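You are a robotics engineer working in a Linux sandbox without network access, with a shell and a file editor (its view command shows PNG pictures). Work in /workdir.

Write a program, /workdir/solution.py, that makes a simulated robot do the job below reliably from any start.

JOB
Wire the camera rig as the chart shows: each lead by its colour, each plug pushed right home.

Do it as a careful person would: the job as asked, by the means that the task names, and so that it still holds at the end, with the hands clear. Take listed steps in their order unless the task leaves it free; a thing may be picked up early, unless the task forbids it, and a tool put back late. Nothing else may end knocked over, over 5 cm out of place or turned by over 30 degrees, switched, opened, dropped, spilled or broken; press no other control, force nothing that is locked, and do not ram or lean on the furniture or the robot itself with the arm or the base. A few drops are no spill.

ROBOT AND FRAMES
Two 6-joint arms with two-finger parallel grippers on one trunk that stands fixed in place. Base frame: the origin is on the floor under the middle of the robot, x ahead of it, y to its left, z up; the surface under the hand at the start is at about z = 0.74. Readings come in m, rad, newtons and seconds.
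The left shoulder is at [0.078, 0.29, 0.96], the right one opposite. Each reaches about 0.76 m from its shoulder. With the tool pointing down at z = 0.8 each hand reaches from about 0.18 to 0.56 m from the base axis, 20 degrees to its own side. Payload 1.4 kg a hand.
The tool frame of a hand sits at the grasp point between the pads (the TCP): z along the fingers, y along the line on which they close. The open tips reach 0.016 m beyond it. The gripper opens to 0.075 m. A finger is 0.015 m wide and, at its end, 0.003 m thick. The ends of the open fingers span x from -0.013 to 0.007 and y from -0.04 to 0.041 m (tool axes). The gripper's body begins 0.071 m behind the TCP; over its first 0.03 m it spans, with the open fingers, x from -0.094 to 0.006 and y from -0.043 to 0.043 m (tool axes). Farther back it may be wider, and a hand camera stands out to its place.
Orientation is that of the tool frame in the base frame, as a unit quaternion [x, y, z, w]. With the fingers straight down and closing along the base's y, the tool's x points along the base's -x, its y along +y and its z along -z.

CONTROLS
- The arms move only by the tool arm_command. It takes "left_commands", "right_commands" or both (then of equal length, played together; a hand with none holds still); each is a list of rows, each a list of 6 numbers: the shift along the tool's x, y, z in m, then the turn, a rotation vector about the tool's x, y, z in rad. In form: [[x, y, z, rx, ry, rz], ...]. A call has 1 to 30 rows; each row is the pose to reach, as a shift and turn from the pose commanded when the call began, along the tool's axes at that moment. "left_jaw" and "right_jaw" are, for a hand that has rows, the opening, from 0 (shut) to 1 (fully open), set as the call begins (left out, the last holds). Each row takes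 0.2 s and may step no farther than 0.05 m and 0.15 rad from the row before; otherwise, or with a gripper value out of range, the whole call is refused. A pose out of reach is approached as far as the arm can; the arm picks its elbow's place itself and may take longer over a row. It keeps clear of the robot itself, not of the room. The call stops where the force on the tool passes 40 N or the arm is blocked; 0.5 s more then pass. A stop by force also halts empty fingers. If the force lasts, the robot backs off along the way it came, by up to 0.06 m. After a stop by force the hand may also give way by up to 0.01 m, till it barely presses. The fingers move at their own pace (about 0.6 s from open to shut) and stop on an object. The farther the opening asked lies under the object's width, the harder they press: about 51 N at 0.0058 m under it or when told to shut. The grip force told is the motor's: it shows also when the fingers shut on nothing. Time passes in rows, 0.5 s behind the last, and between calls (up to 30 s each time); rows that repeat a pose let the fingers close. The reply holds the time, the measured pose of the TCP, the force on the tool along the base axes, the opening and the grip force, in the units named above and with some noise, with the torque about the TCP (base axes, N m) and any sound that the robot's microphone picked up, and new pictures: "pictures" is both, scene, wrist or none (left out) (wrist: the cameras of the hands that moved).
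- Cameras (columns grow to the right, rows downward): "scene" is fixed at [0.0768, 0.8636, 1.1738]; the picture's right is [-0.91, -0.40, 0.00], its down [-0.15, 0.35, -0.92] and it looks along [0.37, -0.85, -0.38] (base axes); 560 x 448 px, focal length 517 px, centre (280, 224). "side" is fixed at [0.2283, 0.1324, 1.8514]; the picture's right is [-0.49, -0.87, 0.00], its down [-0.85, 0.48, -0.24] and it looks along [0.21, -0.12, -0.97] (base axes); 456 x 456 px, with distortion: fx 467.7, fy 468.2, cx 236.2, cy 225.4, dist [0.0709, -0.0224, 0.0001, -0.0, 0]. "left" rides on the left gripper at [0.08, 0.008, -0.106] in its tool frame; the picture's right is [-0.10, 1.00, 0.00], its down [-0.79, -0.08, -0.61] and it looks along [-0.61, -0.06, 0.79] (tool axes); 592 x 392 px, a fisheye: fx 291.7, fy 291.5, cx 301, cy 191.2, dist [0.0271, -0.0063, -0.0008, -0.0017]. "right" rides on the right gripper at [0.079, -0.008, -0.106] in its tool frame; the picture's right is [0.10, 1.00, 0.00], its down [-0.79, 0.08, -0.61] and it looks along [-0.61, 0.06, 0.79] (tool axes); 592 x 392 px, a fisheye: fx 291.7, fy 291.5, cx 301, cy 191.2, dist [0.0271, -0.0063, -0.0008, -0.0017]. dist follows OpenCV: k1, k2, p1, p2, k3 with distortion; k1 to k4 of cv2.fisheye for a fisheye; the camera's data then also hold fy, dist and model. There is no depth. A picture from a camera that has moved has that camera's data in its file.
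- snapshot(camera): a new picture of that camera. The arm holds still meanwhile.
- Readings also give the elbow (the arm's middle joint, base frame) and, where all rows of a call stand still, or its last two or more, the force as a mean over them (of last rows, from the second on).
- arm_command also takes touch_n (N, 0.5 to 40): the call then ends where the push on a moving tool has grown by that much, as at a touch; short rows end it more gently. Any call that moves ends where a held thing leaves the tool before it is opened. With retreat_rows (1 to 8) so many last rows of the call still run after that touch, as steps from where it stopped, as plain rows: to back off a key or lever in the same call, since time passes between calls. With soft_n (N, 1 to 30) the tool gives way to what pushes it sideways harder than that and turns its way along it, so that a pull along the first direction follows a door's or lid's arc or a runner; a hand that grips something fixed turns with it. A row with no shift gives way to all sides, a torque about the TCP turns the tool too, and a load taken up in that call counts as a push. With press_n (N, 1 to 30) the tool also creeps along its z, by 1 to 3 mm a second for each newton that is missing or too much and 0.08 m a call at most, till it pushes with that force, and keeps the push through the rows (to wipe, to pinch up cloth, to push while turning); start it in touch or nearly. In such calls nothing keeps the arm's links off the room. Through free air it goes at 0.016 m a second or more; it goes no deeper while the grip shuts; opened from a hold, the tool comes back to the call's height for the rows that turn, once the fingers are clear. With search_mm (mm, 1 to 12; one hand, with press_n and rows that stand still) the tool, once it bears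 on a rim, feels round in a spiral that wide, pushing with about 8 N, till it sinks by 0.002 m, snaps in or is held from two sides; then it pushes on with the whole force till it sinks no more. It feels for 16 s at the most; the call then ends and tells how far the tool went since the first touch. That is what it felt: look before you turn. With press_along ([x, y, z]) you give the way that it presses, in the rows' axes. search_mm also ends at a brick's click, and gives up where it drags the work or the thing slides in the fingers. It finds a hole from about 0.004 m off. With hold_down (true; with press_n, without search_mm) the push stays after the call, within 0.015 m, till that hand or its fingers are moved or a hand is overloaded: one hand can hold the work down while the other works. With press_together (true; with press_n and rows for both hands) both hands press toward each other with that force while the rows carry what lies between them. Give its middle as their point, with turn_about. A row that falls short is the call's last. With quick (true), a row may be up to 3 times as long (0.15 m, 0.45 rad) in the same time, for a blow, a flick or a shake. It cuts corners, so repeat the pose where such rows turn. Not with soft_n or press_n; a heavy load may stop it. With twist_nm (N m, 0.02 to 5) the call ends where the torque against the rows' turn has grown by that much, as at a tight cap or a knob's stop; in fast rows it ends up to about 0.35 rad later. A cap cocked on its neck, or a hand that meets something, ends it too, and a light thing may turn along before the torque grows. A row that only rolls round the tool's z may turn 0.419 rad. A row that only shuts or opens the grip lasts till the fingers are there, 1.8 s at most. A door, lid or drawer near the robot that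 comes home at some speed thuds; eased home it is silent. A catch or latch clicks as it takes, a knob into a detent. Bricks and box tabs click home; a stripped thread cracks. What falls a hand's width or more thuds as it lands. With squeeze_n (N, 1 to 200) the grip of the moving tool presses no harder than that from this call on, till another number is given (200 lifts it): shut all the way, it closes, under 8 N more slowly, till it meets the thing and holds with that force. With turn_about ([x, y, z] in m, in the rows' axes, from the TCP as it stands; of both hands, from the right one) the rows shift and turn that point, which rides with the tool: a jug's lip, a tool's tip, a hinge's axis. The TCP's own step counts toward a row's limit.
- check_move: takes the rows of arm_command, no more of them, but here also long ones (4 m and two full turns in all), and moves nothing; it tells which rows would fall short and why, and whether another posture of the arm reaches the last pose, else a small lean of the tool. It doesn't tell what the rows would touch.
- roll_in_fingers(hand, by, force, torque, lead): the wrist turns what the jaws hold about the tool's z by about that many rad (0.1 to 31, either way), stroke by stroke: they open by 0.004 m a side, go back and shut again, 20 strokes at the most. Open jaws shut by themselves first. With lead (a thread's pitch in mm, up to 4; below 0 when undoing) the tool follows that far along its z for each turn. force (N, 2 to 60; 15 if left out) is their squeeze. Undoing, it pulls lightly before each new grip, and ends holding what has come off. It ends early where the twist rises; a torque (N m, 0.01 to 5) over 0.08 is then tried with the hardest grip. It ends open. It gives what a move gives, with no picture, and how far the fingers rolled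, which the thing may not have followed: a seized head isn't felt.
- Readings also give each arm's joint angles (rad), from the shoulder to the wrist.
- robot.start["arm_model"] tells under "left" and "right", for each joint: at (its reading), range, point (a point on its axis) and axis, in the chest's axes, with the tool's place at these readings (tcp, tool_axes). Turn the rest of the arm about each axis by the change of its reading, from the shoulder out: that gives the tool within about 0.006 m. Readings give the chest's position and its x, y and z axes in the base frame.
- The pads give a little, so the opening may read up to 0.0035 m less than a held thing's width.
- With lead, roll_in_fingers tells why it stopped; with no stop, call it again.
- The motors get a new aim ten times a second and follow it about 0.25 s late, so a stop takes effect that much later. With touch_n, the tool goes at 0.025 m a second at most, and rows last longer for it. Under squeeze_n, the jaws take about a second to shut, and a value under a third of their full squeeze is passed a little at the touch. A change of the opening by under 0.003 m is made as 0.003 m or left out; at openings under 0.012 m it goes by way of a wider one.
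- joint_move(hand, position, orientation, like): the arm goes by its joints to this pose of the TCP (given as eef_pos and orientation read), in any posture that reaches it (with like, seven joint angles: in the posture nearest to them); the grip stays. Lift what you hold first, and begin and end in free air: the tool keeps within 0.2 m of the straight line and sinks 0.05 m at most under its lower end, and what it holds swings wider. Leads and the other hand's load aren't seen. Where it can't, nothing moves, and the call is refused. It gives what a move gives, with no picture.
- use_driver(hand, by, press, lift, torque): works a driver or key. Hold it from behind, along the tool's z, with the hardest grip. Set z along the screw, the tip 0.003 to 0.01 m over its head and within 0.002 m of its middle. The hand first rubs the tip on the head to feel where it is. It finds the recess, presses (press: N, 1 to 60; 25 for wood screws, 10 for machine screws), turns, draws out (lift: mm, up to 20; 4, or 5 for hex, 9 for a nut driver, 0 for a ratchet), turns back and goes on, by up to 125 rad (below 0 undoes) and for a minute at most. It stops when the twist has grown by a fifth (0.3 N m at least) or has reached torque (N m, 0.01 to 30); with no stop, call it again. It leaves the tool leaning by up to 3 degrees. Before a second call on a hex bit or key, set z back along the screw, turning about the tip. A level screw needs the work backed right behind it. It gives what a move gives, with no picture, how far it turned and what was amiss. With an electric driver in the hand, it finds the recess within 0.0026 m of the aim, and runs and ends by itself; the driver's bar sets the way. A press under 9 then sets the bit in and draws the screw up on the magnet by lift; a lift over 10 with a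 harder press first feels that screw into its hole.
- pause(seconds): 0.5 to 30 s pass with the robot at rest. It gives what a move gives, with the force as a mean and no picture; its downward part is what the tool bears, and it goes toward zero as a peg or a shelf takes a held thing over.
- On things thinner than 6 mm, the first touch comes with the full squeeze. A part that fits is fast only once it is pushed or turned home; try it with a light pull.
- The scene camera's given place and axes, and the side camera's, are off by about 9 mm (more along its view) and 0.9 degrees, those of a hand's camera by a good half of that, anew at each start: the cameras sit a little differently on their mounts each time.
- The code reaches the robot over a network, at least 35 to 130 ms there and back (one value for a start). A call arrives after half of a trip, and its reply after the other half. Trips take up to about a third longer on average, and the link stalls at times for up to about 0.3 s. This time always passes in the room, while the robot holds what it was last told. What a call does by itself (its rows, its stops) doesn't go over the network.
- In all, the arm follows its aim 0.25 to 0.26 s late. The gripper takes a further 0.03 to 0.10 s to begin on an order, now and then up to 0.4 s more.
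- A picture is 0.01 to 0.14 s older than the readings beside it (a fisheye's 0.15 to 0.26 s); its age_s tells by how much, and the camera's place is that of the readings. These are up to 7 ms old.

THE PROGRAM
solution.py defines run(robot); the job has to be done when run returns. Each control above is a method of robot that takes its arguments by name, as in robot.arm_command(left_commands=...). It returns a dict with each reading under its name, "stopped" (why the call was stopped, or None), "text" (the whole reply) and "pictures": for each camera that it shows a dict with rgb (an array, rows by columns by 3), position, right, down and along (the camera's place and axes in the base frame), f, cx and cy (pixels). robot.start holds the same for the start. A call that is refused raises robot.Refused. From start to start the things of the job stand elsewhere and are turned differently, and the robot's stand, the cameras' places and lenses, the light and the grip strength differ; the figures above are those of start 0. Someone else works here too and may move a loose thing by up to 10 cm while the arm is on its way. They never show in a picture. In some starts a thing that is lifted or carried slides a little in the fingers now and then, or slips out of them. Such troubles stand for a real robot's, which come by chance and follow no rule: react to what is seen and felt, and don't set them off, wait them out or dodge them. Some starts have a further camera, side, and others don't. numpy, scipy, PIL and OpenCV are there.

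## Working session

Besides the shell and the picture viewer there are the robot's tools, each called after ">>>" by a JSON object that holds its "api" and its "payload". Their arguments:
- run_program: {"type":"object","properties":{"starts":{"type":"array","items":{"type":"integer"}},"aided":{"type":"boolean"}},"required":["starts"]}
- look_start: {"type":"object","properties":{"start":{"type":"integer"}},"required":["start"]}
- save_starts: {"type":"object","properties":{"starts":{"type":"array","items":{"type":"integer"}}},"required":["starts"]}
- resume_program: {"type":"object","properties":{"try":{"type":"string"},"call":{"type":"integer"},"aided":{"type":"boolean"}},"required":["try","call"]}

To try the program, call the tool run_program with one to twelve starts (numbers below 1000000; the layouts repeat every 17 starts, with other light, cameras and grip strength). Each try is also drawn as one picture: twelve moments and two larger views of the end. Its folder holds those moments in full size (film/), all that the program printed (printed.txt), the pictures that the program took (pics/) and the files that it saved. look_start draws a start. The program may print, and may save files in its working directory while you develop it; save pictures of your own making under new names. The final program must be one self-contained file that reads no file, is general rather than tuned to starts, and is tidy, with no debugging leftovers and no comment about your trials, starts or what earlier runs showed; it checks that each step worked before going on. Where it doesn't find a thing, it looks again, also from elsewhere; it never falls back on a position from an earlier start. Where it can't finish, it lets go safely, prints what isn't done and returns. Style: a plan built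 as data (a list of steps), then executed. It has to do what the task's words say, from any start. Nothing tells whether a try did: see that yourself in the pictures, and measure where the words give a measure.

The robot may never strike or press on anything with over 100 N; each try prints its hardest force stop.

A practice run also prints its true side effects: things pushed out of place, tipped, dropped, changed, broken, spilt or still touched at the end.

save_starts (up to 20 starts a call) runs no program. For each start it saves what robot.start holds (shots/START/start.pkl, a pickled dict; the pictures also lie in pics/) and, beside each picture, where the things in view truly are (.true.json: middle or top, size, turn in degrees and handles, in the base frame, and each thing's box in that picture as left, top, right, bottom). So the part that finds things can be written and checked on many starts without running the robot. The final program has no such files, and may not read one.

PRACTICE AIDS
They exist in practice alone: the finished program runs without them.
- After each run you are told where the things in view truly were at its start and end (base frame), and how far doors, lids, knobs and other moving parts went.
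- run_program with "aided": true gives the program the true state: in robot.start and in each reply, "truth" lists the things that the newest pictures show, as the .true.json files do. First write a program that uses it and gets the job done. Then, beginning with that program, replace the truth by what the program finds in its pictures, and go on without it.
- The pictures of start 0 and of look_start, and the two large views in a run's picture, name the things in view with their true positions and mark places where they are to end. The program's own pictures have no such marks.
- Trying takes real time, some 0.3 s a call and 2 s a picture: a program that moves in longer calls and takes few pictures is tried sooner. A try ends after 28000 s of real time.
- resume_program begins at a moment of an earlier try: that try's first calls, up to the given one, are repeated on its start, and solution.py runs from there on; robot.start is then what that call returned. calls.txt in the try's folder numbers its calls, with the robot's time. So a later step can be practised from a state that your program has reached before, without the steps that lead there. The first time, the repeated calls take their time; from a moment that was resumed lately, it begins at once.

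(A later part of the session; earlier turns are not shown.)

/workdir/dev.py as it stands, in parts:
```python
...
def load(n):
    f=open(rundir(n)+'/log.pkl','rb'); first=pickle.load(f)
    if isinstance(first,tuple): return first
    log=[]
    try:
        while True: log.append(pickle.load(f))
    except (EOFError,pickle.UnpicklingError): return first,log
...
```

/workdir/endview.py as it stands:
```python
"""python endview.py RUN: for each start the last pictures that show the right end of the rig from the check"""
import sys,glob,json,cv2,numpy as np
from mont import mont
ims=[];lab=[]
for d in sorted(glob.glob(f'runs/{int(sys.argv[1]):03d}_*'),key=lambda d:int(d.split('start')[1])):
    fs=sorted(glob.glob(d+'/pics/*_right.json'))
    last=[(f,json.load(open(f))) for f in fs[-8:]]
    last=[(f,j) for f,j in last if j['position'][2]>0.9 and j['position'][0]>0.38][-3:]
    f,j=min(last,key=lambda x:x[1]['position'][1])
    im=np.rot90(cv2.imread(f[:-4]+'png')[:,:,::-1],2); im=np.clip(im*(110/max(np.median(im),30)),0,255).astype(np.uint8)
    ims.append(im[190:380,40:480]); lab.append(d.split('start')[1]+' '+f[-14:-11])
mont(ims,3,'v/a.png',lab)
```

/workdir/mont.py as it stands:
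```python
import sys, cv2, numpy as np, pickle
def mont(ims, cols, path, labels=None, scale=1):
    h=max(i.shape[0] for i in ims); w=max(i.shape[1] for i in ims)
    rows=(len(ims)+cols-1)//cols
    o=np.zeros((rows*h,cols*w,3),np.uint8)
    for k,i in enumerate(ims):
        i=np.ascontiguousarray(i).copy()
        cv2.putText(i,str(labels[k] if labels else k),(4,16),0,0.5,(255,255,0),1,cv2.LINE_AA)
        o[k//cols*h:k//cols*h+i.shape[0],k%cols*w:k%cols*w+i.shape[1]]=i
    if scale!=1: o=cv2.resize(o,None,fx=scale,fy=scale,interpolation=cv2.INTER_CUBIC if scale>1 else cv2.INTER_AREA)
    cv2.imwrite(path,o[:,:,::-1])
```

>>> {"api": "run_program", "payload": {"starts": [432,433,434,435,436,437,438,439,440,441,442,443]}}

```text
start 432: the program ran to its end; ended at 614 s after 271 calls; force stops 0; side effects: none; picture: runs/055_start432/film.png
truly, at the start (base frame, m): white lead middle [0.373, 0.436, 0.743]; white plug middle [0.492, 0.458, 0.747], turned -91.0 degrees; white plug middle [0.49, 0.408, 0.747], turned -91.0 degrees; red lead middle [0.328, 0.264, 0.743]; red plug middle [0.447, 0.263, 0.746], turned -103.0 degrees; red plug middle [0.435, 0.214, 0.746], turned -103.0 degrees; green lead middle [0.306, 0.144, 0.743]; green plug middle [0.425, 0.147, 0.746], turned -101.0 degrees; green plug middle [0.416, 0.098, 0.746], turned -101.0 degrees; yellow lead middle [0.267, -0.03, 0.743]; yellow plug middle [0.366, 0.039, 0.746], turned -67.0 degrees; yellow plug middle [0.386, -0.007, 0.746], turned -67.0 degrees; purple lead middle [0.293, -0.13, 0.743]; purple plug middle [0.4, -0.074, 0.746], turned -74.0 degrees; purple plug middle [0.414, -0.123, 0.746], turned -74.0 degrees; black lead middle [0.345, -0.228, 0.743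]
truly, at the end (base frame, m): white lead middle [0.41, 0.339, 0.762]; white plug middle [0.525, 0.385, 0.782], turned -90.0 degrees; white plug middle [0.525, 0.295, 0.781], turned -90.0 degrees; red lead middle [0.411, 0.182, 0.762]; red plug middle [0.523, 0.245, 0.781], turned -90.0 degrees; red plug middle [0.523, 0.121, 0.781], turned -90.0 degrees; green lead middle [0.416, 0.105, 0.762]; green plug middle [0.523, 0.195, 0.781], turned -90.0 degrees; green plug middle [0.523, 0.016, 0.781], turned -90.0 degrees; yellow lead middle [0.416, -0.011, 0.762]; yellow plug middle [0.525, 0.079, 0.781], turned -90.0 degrees; yellow plug middle [0.525, -0.098, 0.781], turned -90.0 degrees; purple lead middle [0.411, -0.085, 0.761]; purple plug middle [0.525, -0.026, 0.781], turned -90.0 degrees; purple plug middle [0.525, -0.143, 0.781], turned -90.0 degrees; black lead middle [0.409, -0.228, 0.761]
All plugs are in.

start 433: the program ran to its end; ended at 781 s after 332 calls; force stops 0; side effects: none; picture: runs/055_start433/film.png
truly, at the start (base frame, m): white lead middle [0.39, 0.445, 0.743]; white plug middle [0.51, 0.448, 0.747], turned -101.0 degrees; white plug middle [0.501, 0.399, 0.747], turned -101.0 degrees; red lead middle [0.303, 0.25, 0.744]; red plug middle [0.422, 0.281, 0.746], turned -85.0 degrees; red plug middle [0.416, 0.237, 0.746], turned -83.0 degrees; green lead middle [0.362, 0.211, 0.743]; green plug middle [0.48, 0.178, 0.746], turned -120.0 degrees; green plug middle [0.449, 0.136, 0.746], turned -108.0 degrees; yellow lead middle [0.327, 0.005, 0.744]; yellow plug middle [0.447, 0.042, 0.746], turned -82.0 degrees; yellow plug middle [0.442, -0.011, 0.746], turned -83.0 degrees; purple lead middle [0.315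, -0.054, 0.744]; purple plug middle [0.433, -0.049, 0.746], turned -101.0 degrees; purple plug middle [0.429, -0.101, 0.746], turned -100.0 degrees; black lead middle [0.291, -0.33, 0.743]
truly, at the end (base frame, m): white lead middle [0.41, 0.339, 0.761]; white plug middle [0.525, 0.385, 0.781], turned -90.0 degrees; white plug middle [0.525, 0.295, 0.781], turned -90.0 degrees; red lead middle [0.411, 0.182, 0.762]; red plug middle [0.523, 0.245, 0.781], turned -90.0 degrees; red plug middle [0.523, 0.121, 0.781], turned -90.0 degrees; green lead middle [0.416, 0.105, 0.762]; green plug middle [0.523, 0.195, 0.781], turned -90.0 degrees; green plug middle [0.523, 0.016, 0.781], turned -90.0 degrees; yellow lead middle [0.416, -0.017, 0.764]; yellow plug middle [0.525, 0.079, 0.781], turned -90.0 degrees; yellow plug middle [0.525, -0.098, 0.781], turned -90.0 degrees; purple lead middle [0.419, -0.09, 0.763]; purple plug middle [0.525, -0.026, 0.781], turned -90.0 degrees; purple plug middle [0.525, -0.143, 0.781], turned -90.0 degrees; black lead middle [0.411, -0.244, 0.762]
All plugs are in.

start 434: the program ran to its end; ended at 697 s after 313 calls; force stops 0; side effects: none; picture: runs/055_start434/film.png
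truly, at the start (base frame, m): white lead middle [0.37, 0.228, 0.744]; white plug middle [0.472, 0.293, 0.747], turned -71.0 degrees; white plug middle [0.489, 0.246, 0.747], turned -70.0 degrees; red lead middle [0.387, 0.188, 0.743]; red plug middle [0.509, 0.192, 0.746], turned -103.0 degrees; red plug middle [0.493, 0.142, 0.746], turned -97.0 degrees; green lead middle [0.332, 0.078, 0.743]; green plug middle [0.449, 0.053, 0.746], turned -114.0 degrees; green plug middle [0.429, 0.008, 0.746], turned -114.0 degrees; yellow lead middle [0.285, -0.032, 0.743]; yellow plug middle [0.404, -0.053, 0.746], turned -112.0 degrees; yellow plug middle [0.386, -0.099, 0.746], turned -112.0 degrees; purple lead middle [0.371, -0.128, 0.743]; purple plug middle [0.491, -0.143, 0.746], turned -110.0 degrees; purple plug middle [0.474, -0.19, 0.746], turned -110.0 degrees; black lead middle [0.371, -0.327, 0.743]
truly, at the end (base frame, m): white lead middle [0.419, 0.206, 0.764]; white plug middle [0.525, 0.284, 0.782], turned -89.0 degrees; white plug middle [0.525, 0.194, 0.782], turned -90.0 degrees; red lead middle [0.413, 0.098, 0.763]; red plug middle [0.523, 0.145, 0.781], turned -90.0 degrees; red plug middle [0.523, 0.021, 0.781], turned -90.0 degrees; green lead middle [0.416, 0.004, 0.762]; green plug middle [0.523, 0.094, 0.781], turned -89.0 degrees; green plug middle [0.523, -0.084, 0.781], turned -90.0 degrees; yellow lead middle [0.416, -0.11, 0.762]; yellow plug middle [0.525, -0.021, 0.781], turned -90.0 degrees; yellow plug middle [0.525, -0.198, 0.781], turned -90.0 degrees; purple lead middle [0.411, -0.187, 0.761]; purple plug middle [0.525, -0.126, 0.781], turned -90.0 degrees; purple plug middle [0.525, -0.243, 0.781], turned -90.0 degrees; black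 lead middle [0.409, -0.329, 0.761]
insert: the plug does not go in
All plugs are in.

start 435: the program ran to its end; ended at 773 s after 330 calls; force stops 2, the hardest at 40 N; side effects: none; picture: runs/055_start435/film.png
truly, at the start (base frame, m): white lead middle [0.374, 0.473, 0.743]; white plug middle [0.494, 0.456, 0.747], turned -110.0 degrees; white plug middle [0.476, 0.409, 0.747], turned -110.0 degrees; red lead middle [0.402, 0.252, 0.744]; red plug middle [0.489, 0.333, 0.746], turned -59.0 degrees; red plug middle [0.515, 0.29, 0.746], turned -59.0 degrees; green lead middle [0.358, 0.193, 0.743]; green plug middle [0.474, 0.198, 0.746], turned -98.0 degrees; green plug middle [0.47, 0.151, 0.746], turned -100.0 degrees; yellow lead middle [0.367, 0.117, 0.743]; yellow plug middle [0.486, 0.095, 0.746], turned -113.0 degrees; yellow plug middle [0.467, 0.048, 0.746], turned -113.0 degrees; purple lead middle [0.262, -0.146, 0.743]; purple plug middle [0.372, -0.095, 0.746], turned -77.0 degrees; purple plug middle [0.383, -0.144, 0.746], turned -77.0 degrees; black lead middle [0.366, -0.226, 0.743]
truly, at the end (base frame, m): white lead middle [0.41, 0.339, 0.762]; white plug middle [0.525, 0.385, 0.781], turned -90.0 degrees; white plug middle [0.525, 0.295, 0.781], turned -90.0 degrees; red lead middle [0.414, 0.164, 0.765]; red plug middle [0.523, 0.245, 0.781], turned -90.0 degrees; red plug middle [0.523, 0.121, 0.781], turned -90.0 degrees; green lead middle [0.423, 0.098, 0.763]; green plug middle [0.523, 0.195, 0.781], turned -90.0 degrees; green plug middle [0.523, 0.016, 0.781], turned -90.0 degrees; yellow lead middle [0.416, -0.01, 0.761]; yellow plug middle [0.525, 0.079, 0.781], turned -90.0 degrees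; yellow plug middle [0.525, -0.098, 0.781], turned -90.0 degrees; purple lead middle [0.411, -0.086, 0.761]; purple plug middle [0.525, -0.026, 0.781], turned -90.0 degrees; purple plug middle [0.525, -0.143, 0.781], turned -90.0 degrees; black lead middle [0.409, -0.22, 0.76]
All plugs are in.

start 436: the program ran to its end; ended at 858 s after 374 calls; force stops 0; side effects: none; picture: runs/055_start436/film.png
truly, at the start (base frame, m): white lead middle [0.32, 0.342, 0.744]; white plug middle [0.438, 0.364, 0.747], turned -91.0 degrees; white plug middle [0.438, 0.32, 0.747], turned -89.0 degrees; red lead middle [0.35, 0.287, 0.744]; red plug middle [0.467, 0.268, 0.746], turned -109.0 degrees; red plug middle [0.45, 0.222, 0.746], turned -111.0 degrees; green lead middle [0.353, 0.099, 0.743]; green plug middle [0.458, 0.155, 0.746], turned -74.0 degrees; green plug middle [0.471, 0.106, 0.746], turned -74.0 degrees; yellow lead middle [0.342, 0.013, 0.743]; yellow plug middle [0.462, 0.022, 0.746], turned -98.0 degrees; yellow plug middle [0.456, -0.028, 0.746], turned -98.0 degrees; purple lead middle [0.358, -0.085, 0.743]; purple plug middle [0.476, -0.115, 0.746], turned -116.0 degrees; purple plug middle [0.454, -0.16, 0.746], turned -116.0 degrees; black lead middle [0.362, -0.274, 0.743]
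truly, at the end (base frame, m): white lead middle [0.41, 0.339, 0.763]; white plug middle [0.525, 0.385, 0.782], turned -90.0 degrees; white plug middle [0.525, 0.295, 0.782], turned -90.0 degrees; red lead middle [0.411, 0.182, 0.762]; red plug middle [0.523, 0.245, 0.781], turned -90.0 degrees; red plug middle [0.523, 0.121, 0.781], turned -90.0 degrees; green lead middle [0.416, 0.105, 0.761]; green plug middle [0.523, 0.195, 0.781], turned -90.0 degrees; green plug middle [0.523, 0.016, 0.781], turned -90.0 degrees; yellow lead middle [0.416, -0.012, 0.762]; yellow plug middle [0.525, 0.078, 0.781], turned -89.0 degrees; yellow plug middle [0.525, -0.098, 0.781], turned -90.0 degrees; purple lead middle [0.411, -0.083, 0.761]; purple plug middle [0.525, -0.026, 0.781], turned -90.0 degrees; purple plug middle [0.525, -0.143, 0.781], turned -90.0 degrees; black lead middle [0.409, -0.228, 0.761]
All plugs are in.

start 437: the program ran to its end; ended at 730 s after 318 calls; force stops 0; side effects: none; picture: runs/055_start437/film.png
truly, at the start (base frame, m): white lead middle [0.372, 0.363, 0.744]; white plug middle [0.464, 0.441, 0.747], turned -62.0 degrees; white plug middle [0.487, 0.397, 0.747], turned -62.0 degrees; red lead middle [0.39, 0.282, 0.743]; red plug middle [0.509, 0.282, 0.746], turned -102.0 degrees; red plug middle [0.498, 0.233, 0.746], turned -103.0 degrees; green lead middle [0.389, 0.105, 0.743]; green plug middle [0.502, 0.142, 0.746], turned -84.0 degrees; green plug middle [0.507, 0.092, 0.746], turned -84.0 degrees; yellow lead middle [0.326, -0.054, 0.743]; yellow plug middle [0.43, 0.008, 0.746], turned -71.0 degrees; yellow plug middle [0.446, -0.039, 0.746], turned -71.0 degrees; purple lead middle [0.307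, -0.135, 0.743]; purple plug middle [0.422, -0.096, 0.746], turned -83.0 degrees; purple plug middle [0.428, -0.146, 0.746], turned -83.0 degrees; black lead middle [0.387, -0.27, 0.743]
truly, at the end (base frame, m): white lead middle [0.41, 0.339, 0.762]; white plug middle [0.525, 0.385, 0.781], turned -90.0 degrees; white plug middle [0.525, 0.295, 0.781], turned -90.0 degrees; red lead middle [0.411, 0.183, 0.762]; red plug middle [0.523, 0.245, 0.781], turned -90.0 degrees; red plug middle [0.523, 0.121, 0.782], turned -90.0 degrees; green lead middle [0.416, 0.105, 0.762]; green plug middle [0.523, 0.195, 0.781], turned -90.0 degrees; green plug middle [0.523, 0.016, 0.781], turned -90.0 degrees; yellow lead middle [0.416, -0.01, 0.762]; yellow plug middle [0.525, 0.079, 0.781], turned -90.0 degrees; yellow plug middle [0.525, -0.098, 0.781], turned -90.0 degrees; purple lead middle [0.411, -0.086, 0.762]; purple plug middle [0.525, -0.026, 0.781], turned -90.0 degrees; purple plug middle [0.525, -0.143, 0.781], turned -90.0 degrees; black lead middle [0.409, -0.218, 0.761]
All plugs are in.

start 438: the program ran to its end; ended at 535 s after 235 calls; force stops 0; side effects: none; picture: runs/055_start438/film.png
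truly, at the start (base frame, m): white lead middle [0.38, 0.423, 0.743]; white plug middle [0.501, 0.428, 0.747], turned -99.0 degrees; white plug middle [0.493, 0.379, 0.747], turned -99.0 degrees; red lead middle [0.324, 0.153, 0.743]; red plug middle [0.4, 0.245, 0.746], turned -52.0 degrees; red plug middle [0.431, 0.206, 0.746], turned -51.0 degrees; green lead middle [0.309, 0.151, 0.745]; green plug middle [0.429, 0.151, 0.746], turned -101.0 degrees; green plug middle [0.416, 0.104, 0.746], turned -101.0 degrees; yellow lead middle [0.358, 0.046, 0.743]; yellow plug middle [0.478, 0.058, 0.746], turned -96.0 degrees; yellow plug middle [0.473, 0.008, 0.746], turned -96.0 degrees; purple lead middle [0.301, -0.109, 0.743]; purple plug middle [0.408, -0.051, 0.746], turned -73.0 degrees; purple plug middle [0.422, -0.099, 0.746], turned -73.0 degrees; black lead middle [0.376, -0.296, 0.743]
truly, at the end (base frame, m): white lead middle [0.41, 0.338, 0.76]; white plug middle [0.525, 0.385, 0.78], turned -90.0 degrees; white plug middle [0.525, 0.295, 0.781], turned -90.0 degrees; red lead middle [0.411, 0.182, 0.762]; red plug middle [0.523, 0.245, 0.781], turned -90.0 degrees; red plug middle [0.523, 0.121, 0.781], turned -90.0 degrees; green lead middle [0.416, 0.105, 0.761]; green plug middle [0.523, 0.195, 0.781], turned -90.0 degrees; green plug middle [0.523, 0.016, 0.781], turned -90.0 degrees; yellow lead middle [0.416, -0.011, 0.761]; yellow plug middle [0.526, 0.079, 0.781], turned -90.0 degrees; yellow plug middle [0.525, -0.098, 0.781], turned -90.0 degrees; purple lead middle [0.411, -0.086, 0.761]; purple plug middle [0.525, -0.026, 0.781], turned -90.0 degrees; purple plug middle [0.525, -0.143, 0.781], turned -90.0 degrees; black lead middle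 [0.409, -0.229, 0.759]
All plugs are in.

start 439: the program ran to its end; ended at 608 s after 257 calls; force stops 0; side effects: none; picture: runs/055_start439/film.png
truly, at the start (base frame, m): white lead middle [0.393, 0.365, 0.743]; white plug middle [0.481, 0.448, 0.747], turned -59.0 degrees; white plug middle [0.507, 0.406, 0.747], turned -59.0 degrees; red lead middle [0.341, 0.201, 0.744]; red plug middle [0.425, 0.286, 0.746], turned -55.0 degrees; red plug middle [0.449, 0.244, 0.746], turned -60.0 degrees; green lead middle [0.294, 0.115, 0.744]; green plug middle [0.406, 0.137, 0.746], turned -94.0 degrees; green plug middle [0.414, 0.092, 0.746], turned -88.0 degrees; yellow lead middle [0.388, 0.044, 0.744]; yellow plug middle [0.498, 0.097, 0.746], turned -80.0 degrees; yellow plug middle [0.507, 0.047, 0.746], turned -80.0 degrees; purple lead middle [0.364, -0.015, 0.743]; purple plug middle [0.485, -0.019, 0.746], turned -104.0 degrees; purple plug middle [0.473, -0.067, 0.746], turned -104.0 degrees; black lead middle [0.364, -0.19, 0.743]
truly, at the end (base frame, m): white lead middle [0.41, 0.339, 0.762]; white plug middle [0.525, 0.385, 0.781], turned -90.0 degrees; white plug middle [0.525, 0.295, 0.781], turned -90.0 degrees; red lead middle [0.411, 0.18, 0.762]; red plug middle [0.523, 0.245, 0.781], turned -90.0 degrees; red plug middle [0.523, 0.121, 0.782], turned -90.0 degrees; green lead middle [0.416, 0.106, 0.764]; green plug middle [0.523, 0.195, 0.781], turned -90.0 degrees; green plug middle [0.523, 0.016, 0.781], turned -90.0 degrees; yellow lead middle [0.417, -0.013, 0.762]; yellow plug middle [0.525, 0.079, 0.781], turned -90.0 degrees; yellow plug middle [0.525, -0.098, 0.781], turned -90.0 degrees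; purple lead middle [0.411, -0.085, 0.761]; purple plug middle [0.525, -0.026, 0.781], turned -90.0 degrees; purple plug middle [0.525, -0.143, 0.781], turned -90.0 degrees; black lead middle [0.409, -0.229, 0.761]
All plugs are in.

start 440: the program ran to its end; ended at 665 s after 281 calls; force stops 0; side effects: none; picture: runs/055_start440/film.png
truly, at the start (base frame, m): white lead middle [0.344, 0.366, 0.743]; white plug middle [0.461, 0.397, 0.747], turned -87.0 degrees; white plug middle [0.463, 0.347, 0.747], turned -87.0 degrees; red lead middle [0.331, 0.252, 0.743]; red plug middle [0.449, 0.264, 0.746], turned -96.0 degrees; red plug middle [0.443, 0.215, 0.746], turned -96.0 degrees; green lead middle [0.307, 0.123, 0.743]; green plug middle [0.429, 0.135, 0.746], turned -93.0 degrees; green plug middle [0.416, 0.089, 0.746], turned -96.0 degrees; yellow lead middle [0.319, 0.056, 0.744]; yellow plug middle [0.432, 0.021, 0.746], turned -118.0 degrees; yellow plug middle [0.413, -0.025, 0.746], turned -121.0 degrees; purple lead middle [0.387, -0.077, 0.743]; purple plug middle [0.508, -0.069, 0.746], turned -98.0 degrees; purple plug middle [0.501, -0.118, 0.746], turned -98.0 degrees; black lead middle [0.279, -0.179, 0.743]
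truly, at the end (base frame, m): white lead middle [0.41, 0.339, 0.763]; white plug middle [0.525, 0.385, 0.782], turned -90.0 degrees; white plug middle [0.525, 0.295, 0.782], turned -90.0 degrees; red lead middle [0.411, 0.183, 0.763]; red plug middle [0.523, 0.245, 0.782], turned -90.0 degrees; red plug middle [0.523, 0.121, 0.781], turned -90.0 degrees; green lead middle [0.416, 0.104, 0.762]; green plug middle [0.523, 0.195, 0.781], turned -90.0 degrees; green plug middle [0.523, 0.016, 0.781], turned -90.0 degrees; yellow lead middle [0.416, -0.01, 0.762]; yellow plug middle [0.526, 0.079, 0.781], turned -90.0 degrees; yellow plug middle [0.525, -0.098, 0.781], turned -91.0 degrees; purple lead middle [0.411, -0.085, 0.761]; purple plug middle [0.525, -0.026, 0.781], turned -90.0 degrees; purple plug middle [0.525, -0.143, 0.781], turned -90.0 degrees; black lead middle [0.409, -0.228, 0.761]
All plugs are in.

start 441: the program ran to its end; ended at 664 s after 285 calls; force stops 0; side effects: none; picture: runs/055_start441/film.png
truly, at the start (base frame, m): white lead middle [0.331, 0.316, 0.743]; white plug middle [0.433, 0.381, 0.747], turned -69.0 degrees; white plug middle [0.45, 0.335, 0.747], turned -69.0 degrees; red lead middle [0.377, 0.245, 0.743]; red plug middle [0.494, 0.267, 0.746], turned -92.0 degrees; red plug middle [0.492, 0.217, 0.746], turned -92.0 degrees; green lead middle [0.352, 0.07, 0.745]; green plug middle [0.438, 0.155, 0.746], turned -58.0 degrees; green plug middle [0.461, 0.112, 0.746], turned -58.0 degrees; yellow lead middle [0.391, 0.048, 0.744]; yellow plug middle [0.508, 0.02, 0.746], turned -115.0 degrees; yellow plug middle [0.488, -0.025, 0.746], turned -115.0 degrees; purple lead middle [0.321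, -0.034, 0.744]; purple plug middle [0.431, -0.083, 0.746], turned -123.0 degrees; purple plug middle [0.406, -0.121, 0.746], turned -125.0 degrees; black lead middle [0.325, -0.143, 0.743]
truly, at the end (base frame, m): white lead middle [0.41, 0.339, 0.76]; white plug middle [0.525, 0.385, 0.781], turned -90.0 degrees; white plug middle [0.525, 0.295, 0.781], turned -90.0 degrees; red lead middle [0.411, 0.182, 0.762]; red plug middle [0.523, 0.245, 0.781], turned -90.0 degrees; red plug middle [0.523, 0.121, 0.781], turned -90.0 degrees; green lead middle [0.416, 0.105, 0.761]; green plug middle [0.523, 0.195, 0.781], turned -90.0 degrees; green plug middle [0.523, 0.016, 0.781], turned -90.0 degrees; yellow lead middle [0.416, -0.009, 0.764]; yellow plug middle [0.525, 0.079, 0.781], turned -90.0 degrees; yellow plug middle [0.525, -0.098, 0.781], turned -90.0 degrees; purple lead middle [0.411, -0.085, 0.761]; purple plug middle [0.525, -0.026, 0.781], turned -90.0 degrees; purple plug middle [0.525, -0.143, 0.781], turned -90.0 degrees; black lead middle [0.409, -0.228, 0.76]
All plugs are in.

start 442: the program ran to its end; ended at 581 s after 254 calls; force stops 0; side effects: none; picture: runs/055_start442/film.png
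truly, at the start (base frame, m): white lead middle [0.351, 0.457, 0.743]; white plug middle [0.471, 0.444, 0.747], turned -108.0 degrees; white plug middle [0.456, 0.397, 0.747], turned -108.0 degrees; red lead middle [0.331, 0.251, 0.743]; red plug middle [0.441, 0.293, 0.746], turned -80.0 degrees; red plug middle [0.45, 0.243, 0.746], turned -80.0 degrees; green lead middle [0.268, 0.178, 0.743]; green plug middle [0.388, 0.183, 0.746], turned -98.0 degrees; green plug middle [0.379, 0.135, 0.746], turned -101.0 degrees; yellow lead middle [0.364, 0.003, 0.744]; yellow plug middle [0.484, 0.027, 0.746], turned -90.0 degrees; yellow plug middle [0.48, -0.022, 0.746], turned -91.0 degrees; purple lead middle [0.342, -0.049, 0.744]; purple plug middle [0.461, -0.072, 0.746], turned -108.0 degrees; purple plug middle [0.441, -0.117, 0.746], turned -114.0 degrees; black lead middle [0.289, -0.21, 0.743]
truly, at the end (base frame, m): white lead middle [0.41, 0.339, 0.763]; white plug middle [0.525, 0.385, 0.782], turned -90.0 degrees; white plug middle [0.525, 0.295, 0.782], turned -90.0 degrees; red lead middle [0.411, 0.182, 0.763]; red plug middle [0.523, 0.245, 0.782], turned -90.0 degrees; red plug middle [0.523, 0.121, 0.781], turned -90.0 degrees; green lead middle [0.416, 0.105, 0.761]; green plug middle [0.523, 0.195, 0.781], turned -90.0 degrees; green plug middle [0.523, 0.016, 0.781], turned -90.0 degrees; yellow lead middle [0.416, -0.011, 0.761]; yellow plug middle [0.525, 0.078, 0.781], turned -89.0 degrees; yellow plug middle [0.525, -0.098, 0.781], turned -90.0 degrees; purple lead middle [0.411, -0.083, 0.761]; purple plug middle [0.525, -0.026, 0.781], turned -90.0 degrees; purple plug middle [0.525, -0.143, 0.781], turned -90.0 degrees; black lead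 middle [0.409, -0.228, 0.76]
All plugs are in.

start 443: the program ran to its end; ended at 800 s after 331 calls; force stops 0; side effects: none; picture: runs/055_start443/film.png
truly, at the start (base frame, m): white lead middle [0.356, 0.372, 0.743]; white plug middle [0.468, 0.418, 0.747], turned -79.0 degrees; white plug middle [0.477, 0.369, 0.747], turned -79.0 degrees; red lead middle [0.296, 0.201, 0.743]; red plug middle [0.409, 0.24, 0.746], turned -83.0 degrees; red plug middle [0.415, 0.19, 0.746], turned -83.0 degrees; green lead middle [0.4, 0.06, 0.743]; green plug middle [0.485, 0.144, 0.746], turned -58.0 degrees; green plug middle [0.512, 0.101, 0.746], turned -58.0 degrees; yellow lead middle [0.381, 0.009, 0.746]; yellow plug middle [0.501, 0.019, 0.746], turned -98.0 degrees; yellow plug middle [0.494, -0.031, 0.746], turned -98.0 degrees; purple lead middle [0.248, -0.063, 0.743]; purple plug middle [0.354, -0.005, 0.746], turned -73.0 degrees; purple plug middle [0.369, -0.052, 0.746], turned -73.0 degrees; black lead middle [0.398, -0.204, 0.743]
truly, at the end (base frame, m): white lead middle [0.41, 0.339, 0.762]; white plug middle [0.525, 0.385, 0.781], turned -90.0 degrees; white plug middle [0.525, 0.295, 0.782], turned -90.0 degrees; red lead middle [0.411, 0.182, 0.764]; red plug middle [0.523, 0.245, 0.782], turned -90.0 degrees; red plug middle [0.523, 0.121, 0.781], turned -90.0 degrees; green lead middle [0.416, 0.105, 0.763]; green plug middle [0.523, 0.195, 0.782], turned -90.0 degrees; green plug middle [0.523, 0.016, 0.781], turned -90.0 degrees; yellow lead middle [0.416, -0.011, 0.762]; yellow plug middle [0.525, 0.079, 0.781], turned -90.0 degrees; yellow plug middle [0.525, -0.098, 0.781], turned -90.0 degrees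; purple lead middle [0.411, -0.086, 0.762]; purple plug middle [0.525, -0.026, 0.781], turned -90.0 degrees; purple plug middle [0.525, -0.143, 0.781], turned -90.0 degrees; black lead middle [0.409, -0.228, 0.761]
All plugs are in.
```

```bash
cd /workdir && python endview.py 55
```

```text
(no output)
```

View /workdir/v/a.png

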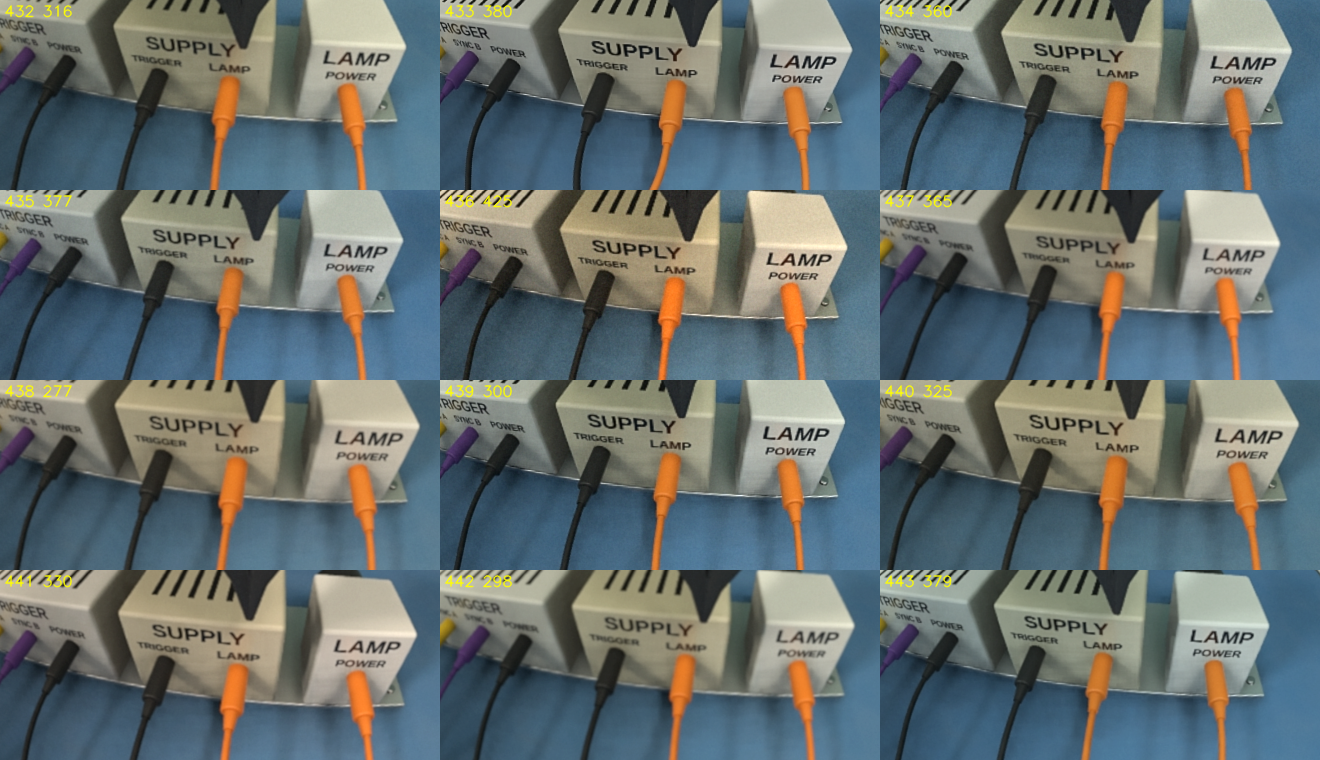

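```bash
cd /workdir && python - <<'E'
import glob,json,cv2,numpy as np
from mont import mont
ims=[];lab=[]
for s in range(420,437):
    d=glob.glob(f'runs/05[25]_start{s}')[0]
    f=sorted(glob.glob(d+'/film/*.png'))[-1]
    im=cv2.imread(f)[:,:,::-1]
    ims.append(im); lab.append(f'{s} L{s%17}')
print([i.shape for i in ims])
mont([cv2.resize(i,(260,208),interpolation=cv2.INTER_AREA) for i in ims],5,'v/b.png',lab)
E
ls shots | head -40; cmp solution.py runs/055_start443/solution.py && echo same; grep -n "#" solution.py | cut -c1-170; grep -n "^import\|^from\|open(\|print(" solution.py
```

```text
[(400, 640, 3), (400, 640, 3), (400, 640, 3), (400, 640, 3), (400, 640, 3), (400, 640, 3), (400, 640, 3), (400, 640, 3), (400, 640, 3), (400, 640, 3), (400, 640, 3), (400, 640, 3), (400, 640, 3), (400, 640, 3), (400, 640, 3), (400, 640, 3), (400, 640, 3)]
0
1
10
1000
1001
1002
1003
1004
1005
1006
1007
1008
1009
1010
1011
1012
1013
1014
1015
1016
1017
1018
1019
1020
1021
1022
1023
1024
1025
1026
1027
1028
1029
1030
1031
1032
1033
1034
1035
1036
same
20:# ------------------------------------------------------------------ geometry
120:# ------------------------------------------------------------------- the rig
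124:# name: kind, y in mm, width of its lettering in mm
141:# name: y, z, width and height of its title in mm, light (1) or dark (-1) lettering
153:# letter: advance, left and right bearing, in thousandths of the type size
302:# --------------------------------------------------------------- the fingers
304:# Outline of a finger as the hand camera sees it: x, distance from the pad, z (tool axes).
379:# ------------------------------------------------------------------ pictures
382:# colour of a lead: its RGB where the table reads TABLE_RGB, and a mix of RGB that brings it out
463:            # A thin black cord takes on the table's tint; only the shadows beside other leads are as dark.
474:# ----------------------------------------------------------------- the plugs
476:# body length, width, height, rounding; boot length and end diameters; nose length, width, height (mm)
511:        # Only a LAN plug's nose has the colour of its body.
684:# ------------------------------------------------------------------ the arms
971:# -------------------------------------------------------------- loose plugs
1065:        # Once it is in the fingers: its pose in the tool's frame, the grip used, its socket and how its rear looks.
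1170:# ------------------------------------------------------------------- the job
1172:# The chart, from right to left; this is also the order of work, so that each cord comes to lie on the finished ones.
1184:# how far a plug is moved at the least to get it clear, and how far its cord may then pull it back
1186:# the stages in which a lead is drawn off the seated ones by its cord: back, aside and up
1188:# x and z of the tool, its tilt and its opening, for looks at the table
1190:# where a nose is likeliest to enter, in mm to the left of and above a socket's middle, and how widely that scatters
1192:# By its outline, a level plug seems to point upward by this much.
1195:# newtons, row by row
1229:    # ---- moving about
1304:    # ---- keeping track of the plugs
1364:    # ---- choosing what to do
1411:        # The end that has to pass over another lead's cord goes first, while its own cord is slack.
1447:        # A plug that its cord turns sideways is laid down straighter than it will stay.
1475:    # ---- steps: getting ready
1522:    # ---- steps: wiring
1593:        # The opened fingers go some way along the cord, so that no taut loop stays on them.
1864:            # The touch tells the one thing that the camera cannot: how far along the line of sight the plug sits.
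6:import contextlib
7:import copy
8:import itertools
9:import re
10:from collections import Counter
12:import cv2
13:import numpy as np
14:from scipy.ndimage import gaussian_filter1d
15:from scipy.spatial.transform import Rotation
1982:            print(f"{action}: {setback}")
1989:    print("Not plugged in: " + ", ".join(undone) if undone else "All plugs are in.")
```

View /workdir/v/b.png

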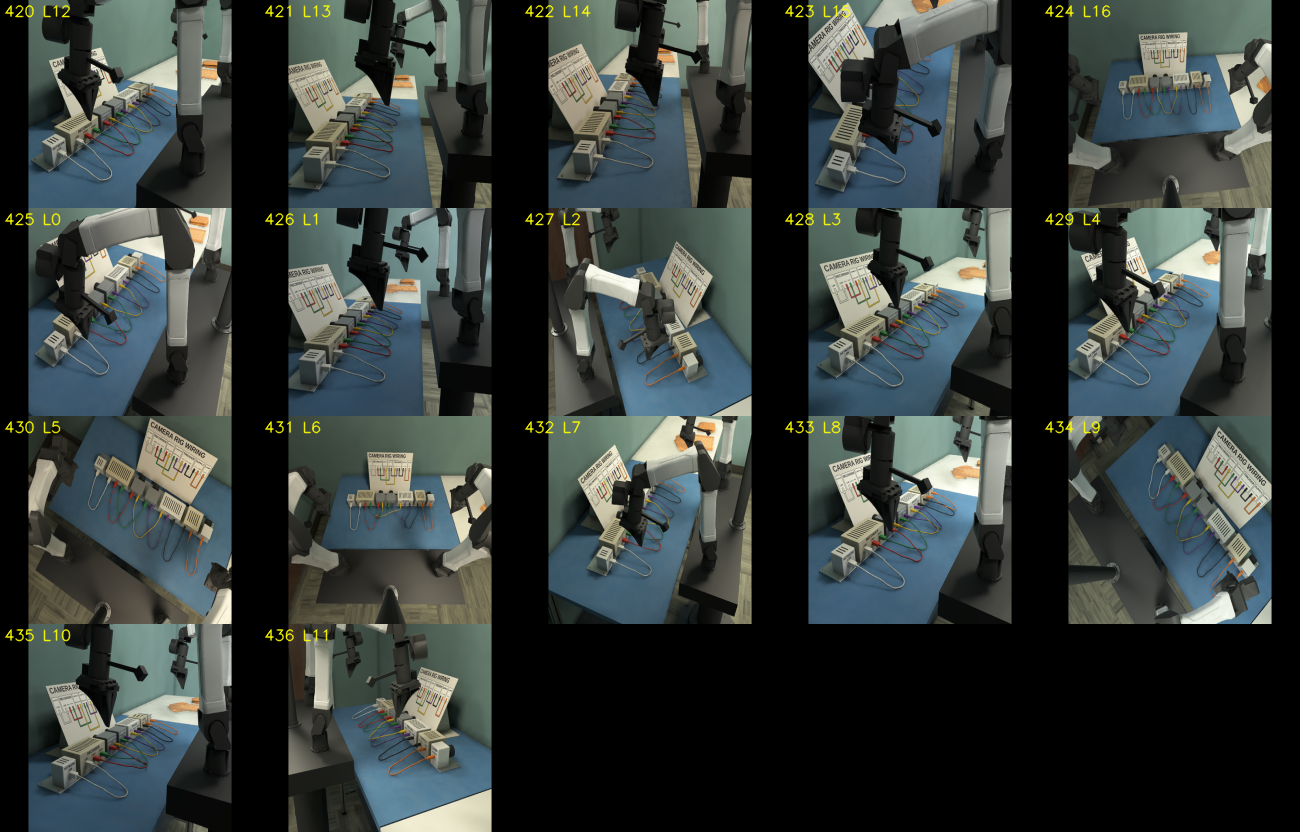

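```bash
cd /workdir && python - <<'E'
import glob,json,cv2,numpy as np
from mont import mont
ims=[];lab=[]
def best(d):
    out=[]
    for f in glob.glob(d+'/pics/*.json'):
        if not f.endswith(('_left.json','_right.json')): continue
        j=json.load(open(f)); p=np.array(j['position']); a=np.array(j['along'])
        out.append((a[0]+0.5*p[2]-1.0*abs(p[1]-0.05),f,p,a))
    return sorted(out,key=lambda x:-x[0])[0]
for s in range(420,437):
    d=glob.glob(f'runs/05[25]_start{s}')[0]
    _,f,p,a=best(d)
    im=np.rot90(cv2.imread(f[:-4]+'png')[:,:,::-1],2); im=np.clip(im*(110/max(np.median(im),30)),0,255).astype(np.uint8)
    ims.append(im); lab.append(f'{s} L{s%17}'); print(s,f[-14:],p.round(2),a.round(2))
mont(ims[:4],2,'v/b.png',lab[:4])
E
ls runs/052_start420/pics | head; cat shots/422/pics/000_scene.true.json | head -c 1500
```

```text
420 /223_left.json [0.37 0.08 0.83] [ 0.94  0.06 -0.32]
421 /183_left.json [0.39 0.08 0.85] [ 0.93 -0.05 -0.37]
422 158_right.json [0.32 0.02 0.85] [ 0.9   0.07 -0.43]
423 /210_left.json [0.39 0.08 0.85] [ 0.92 -0.05 -0.38]
424 174_right.json [0.33 0.05 0.85] [ 0.9  -0.13 -0.43]
425 /233_left.json [0.39 0.08 0.85] [ 0.93 -0.07 -0.37]
426 /307_left.json [0.39 0.02 0.85] [ 0.9  -0.04 -0.43]
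427 /213_left.json [0.39 0.08 0.85] [ 0.92 -0.04 -0.4 ]
428 /185_left.json [0.39 0.07 0.85] [ 0.94 -0.04 -0.32]
429 /290_left.json [0.4  0.03 0.85] [ 0.9  -0.09 -0.43]
430 /252_left.json [0.39 0.08 0.85] [ 0.92 -0.06 -0.38]
431 /528_left.json [0.39 0.03 0.83] [ 0.94 -0.03 -0.35]
432 /196_left.json [0.39 0.08 0.85] [ 0.94 -0.07 -0.32]
433 /251_left.json [0.4  0.08 0.85] [ 0.91 -0.01 -0.42]
434 /250_left.json [0.39 0.03 0.86] [ 0.9  -0.03 -0.43]
435 /267_left.json [0.39 0.02 0.85] [ 0.92 -0.1  -0.37]
436 /298_left.json [0.33 0.07 0.83] [ 0.93  0.17 -0.31]
000_left.json
000_left.png
000_right.json
000_right.png
000_scene.json
000_scene.png
000_side.json
000_side.png
002_left.json
002_left.png
{"time_s": 0.0, "things": [{"name": "white lead", "centre": [0.393, 0.365, 0.743], "corners": [[0.341, 0.31, 0.742], [0.485, 0.392, 0.747], [0.459, 0.435, 0.747], [0.324, 0.347, 0.742]], "top_z": 0.747, "box": [168, 339, 297, 392]}, {"name": "white plug", "centre": [0.481, 0.448, 0.747], "size": [0.017, 0.014, 0.056], "yaw": -59.0, "tilt": 90, "foot_top_z": [0.74, 0.754], "box": [131, 385, 179, 409]}, {"name": "white plug", "centre": [0.507, 0.406, 0.747], "size": [0.017, 0.014, 0.056], "yaw": -59.0, "tilt": 90, "foot_top_z": [0.74, 0.754], "box": [123, 362, 169, 384]}, {"name": "red lead", "centre": [0.341, 0.201, 0.744], "corners": [[0.287, 0.142, 0.745], [0.429, 0.232, 0.746], [0.406, 0.272, 0.746], [0.27, 0.174, 0.742]], "top_z": 0.748, "box": [234, 281, 337, 322]}, {"name": "red plug", "centre": [0.425, 0.286, 0.746], "size": [0.017, 0.012, 0.052], "yaw": -55.0, "tilt": 90, "foot_top_z": [0.74, 0.752], "box": [210, 317, 245, 334]}, {"name": "red plug", "centre": [0.449, 0.244, 0.746], "size": [0.017, 0.012, 0.052], "yaw": -60.0, "tilt": 90, "foot_top_z": [0.74, 0.752], "box": [201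, 302, 235, 317]}, {"name": "green lead", "centre": [0.294, 0.115, 0.744], "corners": [[0.217, 0.095, 0.743], [0.39, 0.091, 0.746], [0.382, 0.139, 0.746], [0.219, 0.129, 0.749]], "top_z": 0.749, "box": [270, 266, 370, 286]}, {"name": "green plug", "centre": [0.406, 0.137, 0.746], "size": [0.017, 0.012, 0.052], "yaw": -94.0, "tilt": 90, "foot_top_z": [0.74, 0.752], "box": [241, 273, 271, 284]}, {
```

View /workdir/v/b.png

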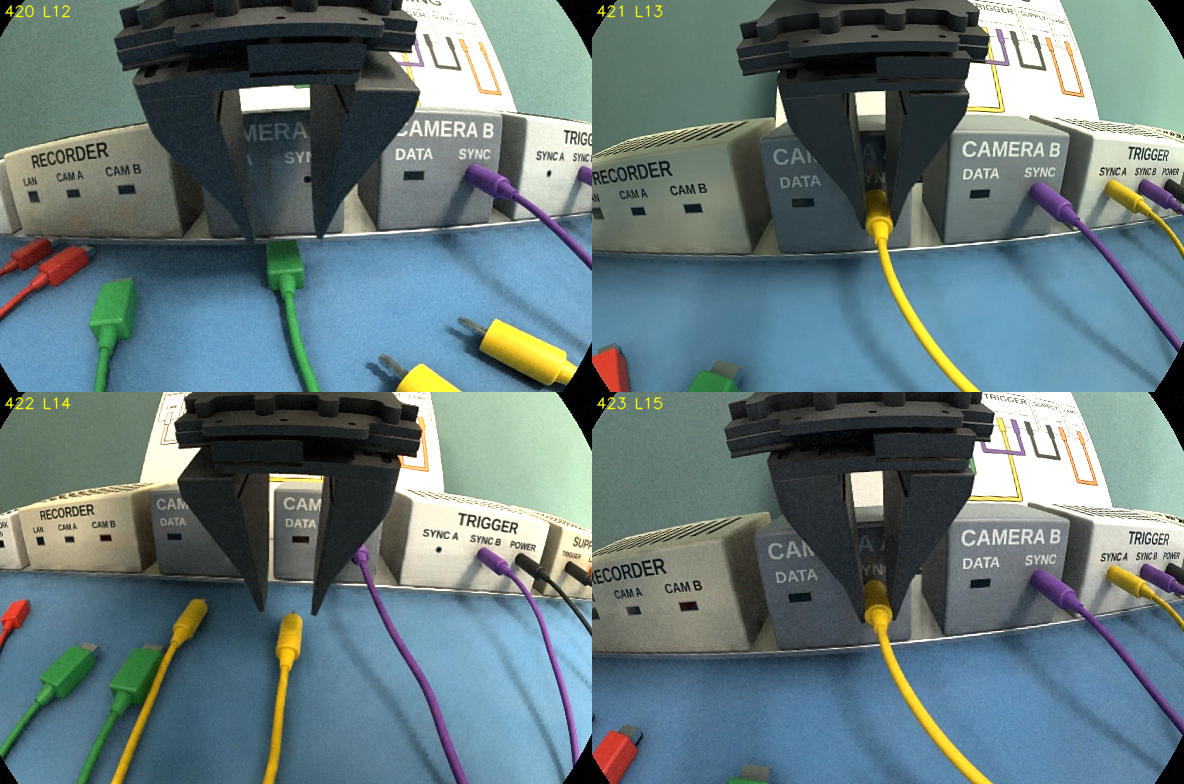

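```bash
cd /workdir && python - <<'E'
import glob,json,cv2,numpy as np
from mont import mont
def rect(im,j,y0):
    ys,zs=np.meshgrid(np.linspace(y0+0.24,y0-0.24,432),np.linspace(1.04,0.78,234))
    P=np.stack([0.66+0.27*(zs-0.74),ys,zs],-1)-j['position']
    c=P@np.array([j['right'],j['down'],j['along']]).T
    K=np.array([[j['f'],0,j['cx']],[0,j.get('fy',j['f']),j['cy']],[0,0,1.]])
    if j.get('model')=='fisheye': uv=cv2.fisheye.projectPoints(c.reshape(-1,1,3),np.zeros(3),np.zeros(3),K,np.array(j['dist']))[0]
    else: uv=cv2.projectPoints(c.reshape(-1,3),np.zeros(3),np.zeros(3),K,np.array(j.get('dist',[0]*5),float))[0]
    uv=uv.reshape(*ys.shape,2).astype(np.float32)
    return cv2.remap(im,uv[...,0],uv[...,1],cv2.INTER_CUBIC)
ims=[];lab=[]
for L in range(17):
    cands=[]
    for d in glob.glob('runs/05[25]_start*')+glob.glob('shots/*'):
        s=int(d.split('start')[-1].split('/')[-1])
        if s%17!=L: continue
        for cam in ('scene','side'):
            f=f'{d}/pics/000_{cam}'
            try: j=json.load(open(f+'.json'))
            except FileNotFoundError: continue
            r=rect(cv2.imread(f+'.png')[:,:,::-1].copy(),j,{3:0.1,9:-0.1}.get(L,0))
            g=cv2.GaussianBlur(r.mean(2),(0,0),1.2)[40:200,70:360]
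            cands.append(((g>0.75*np.percentile(g,95)).mean()*np.abs(np.diff(g,axis=1)).mean(),r,f'L{L} {s} {cam}'))
    _,r,l=max(cands,key=lambda c:c[0]); ims.append(np.clip(r*(235/np.percentile(r,97)),0,255).astype(np.uint8)); lab.append(l)
mont(ims,3,'v/b.png',lab)
E
```

```text
(no output)
```

View /workdir/v/b.png

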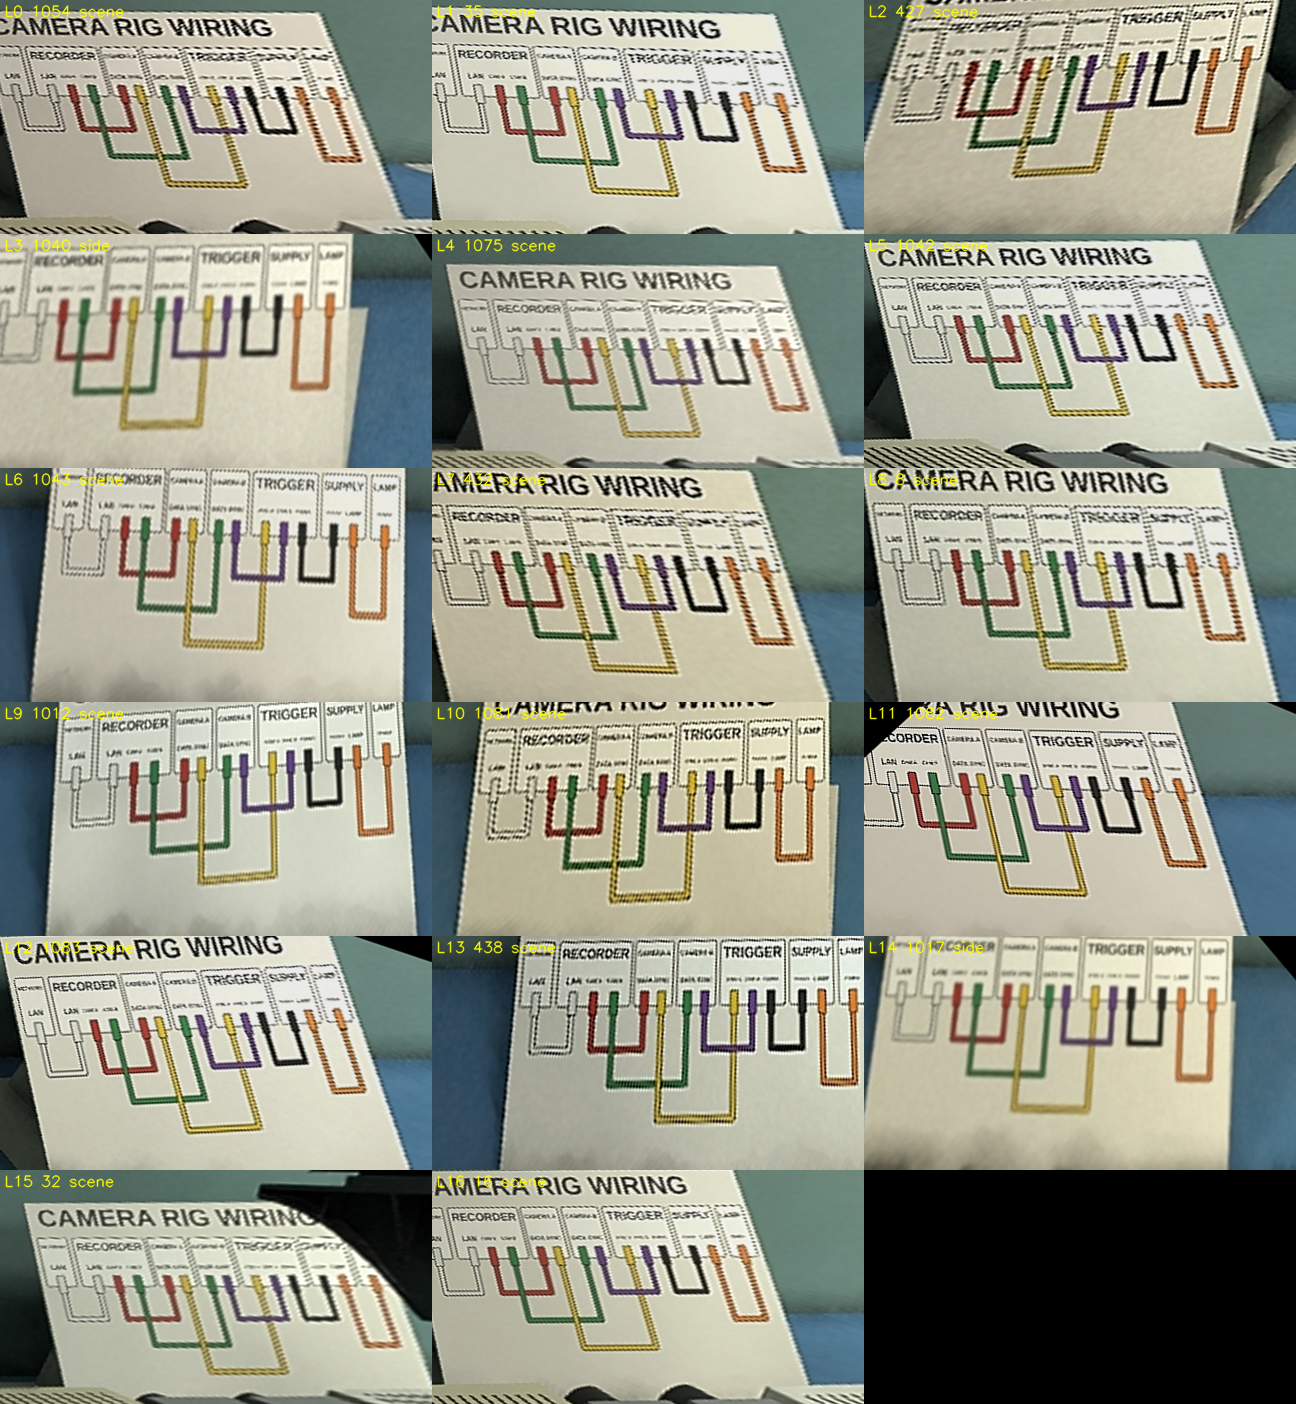

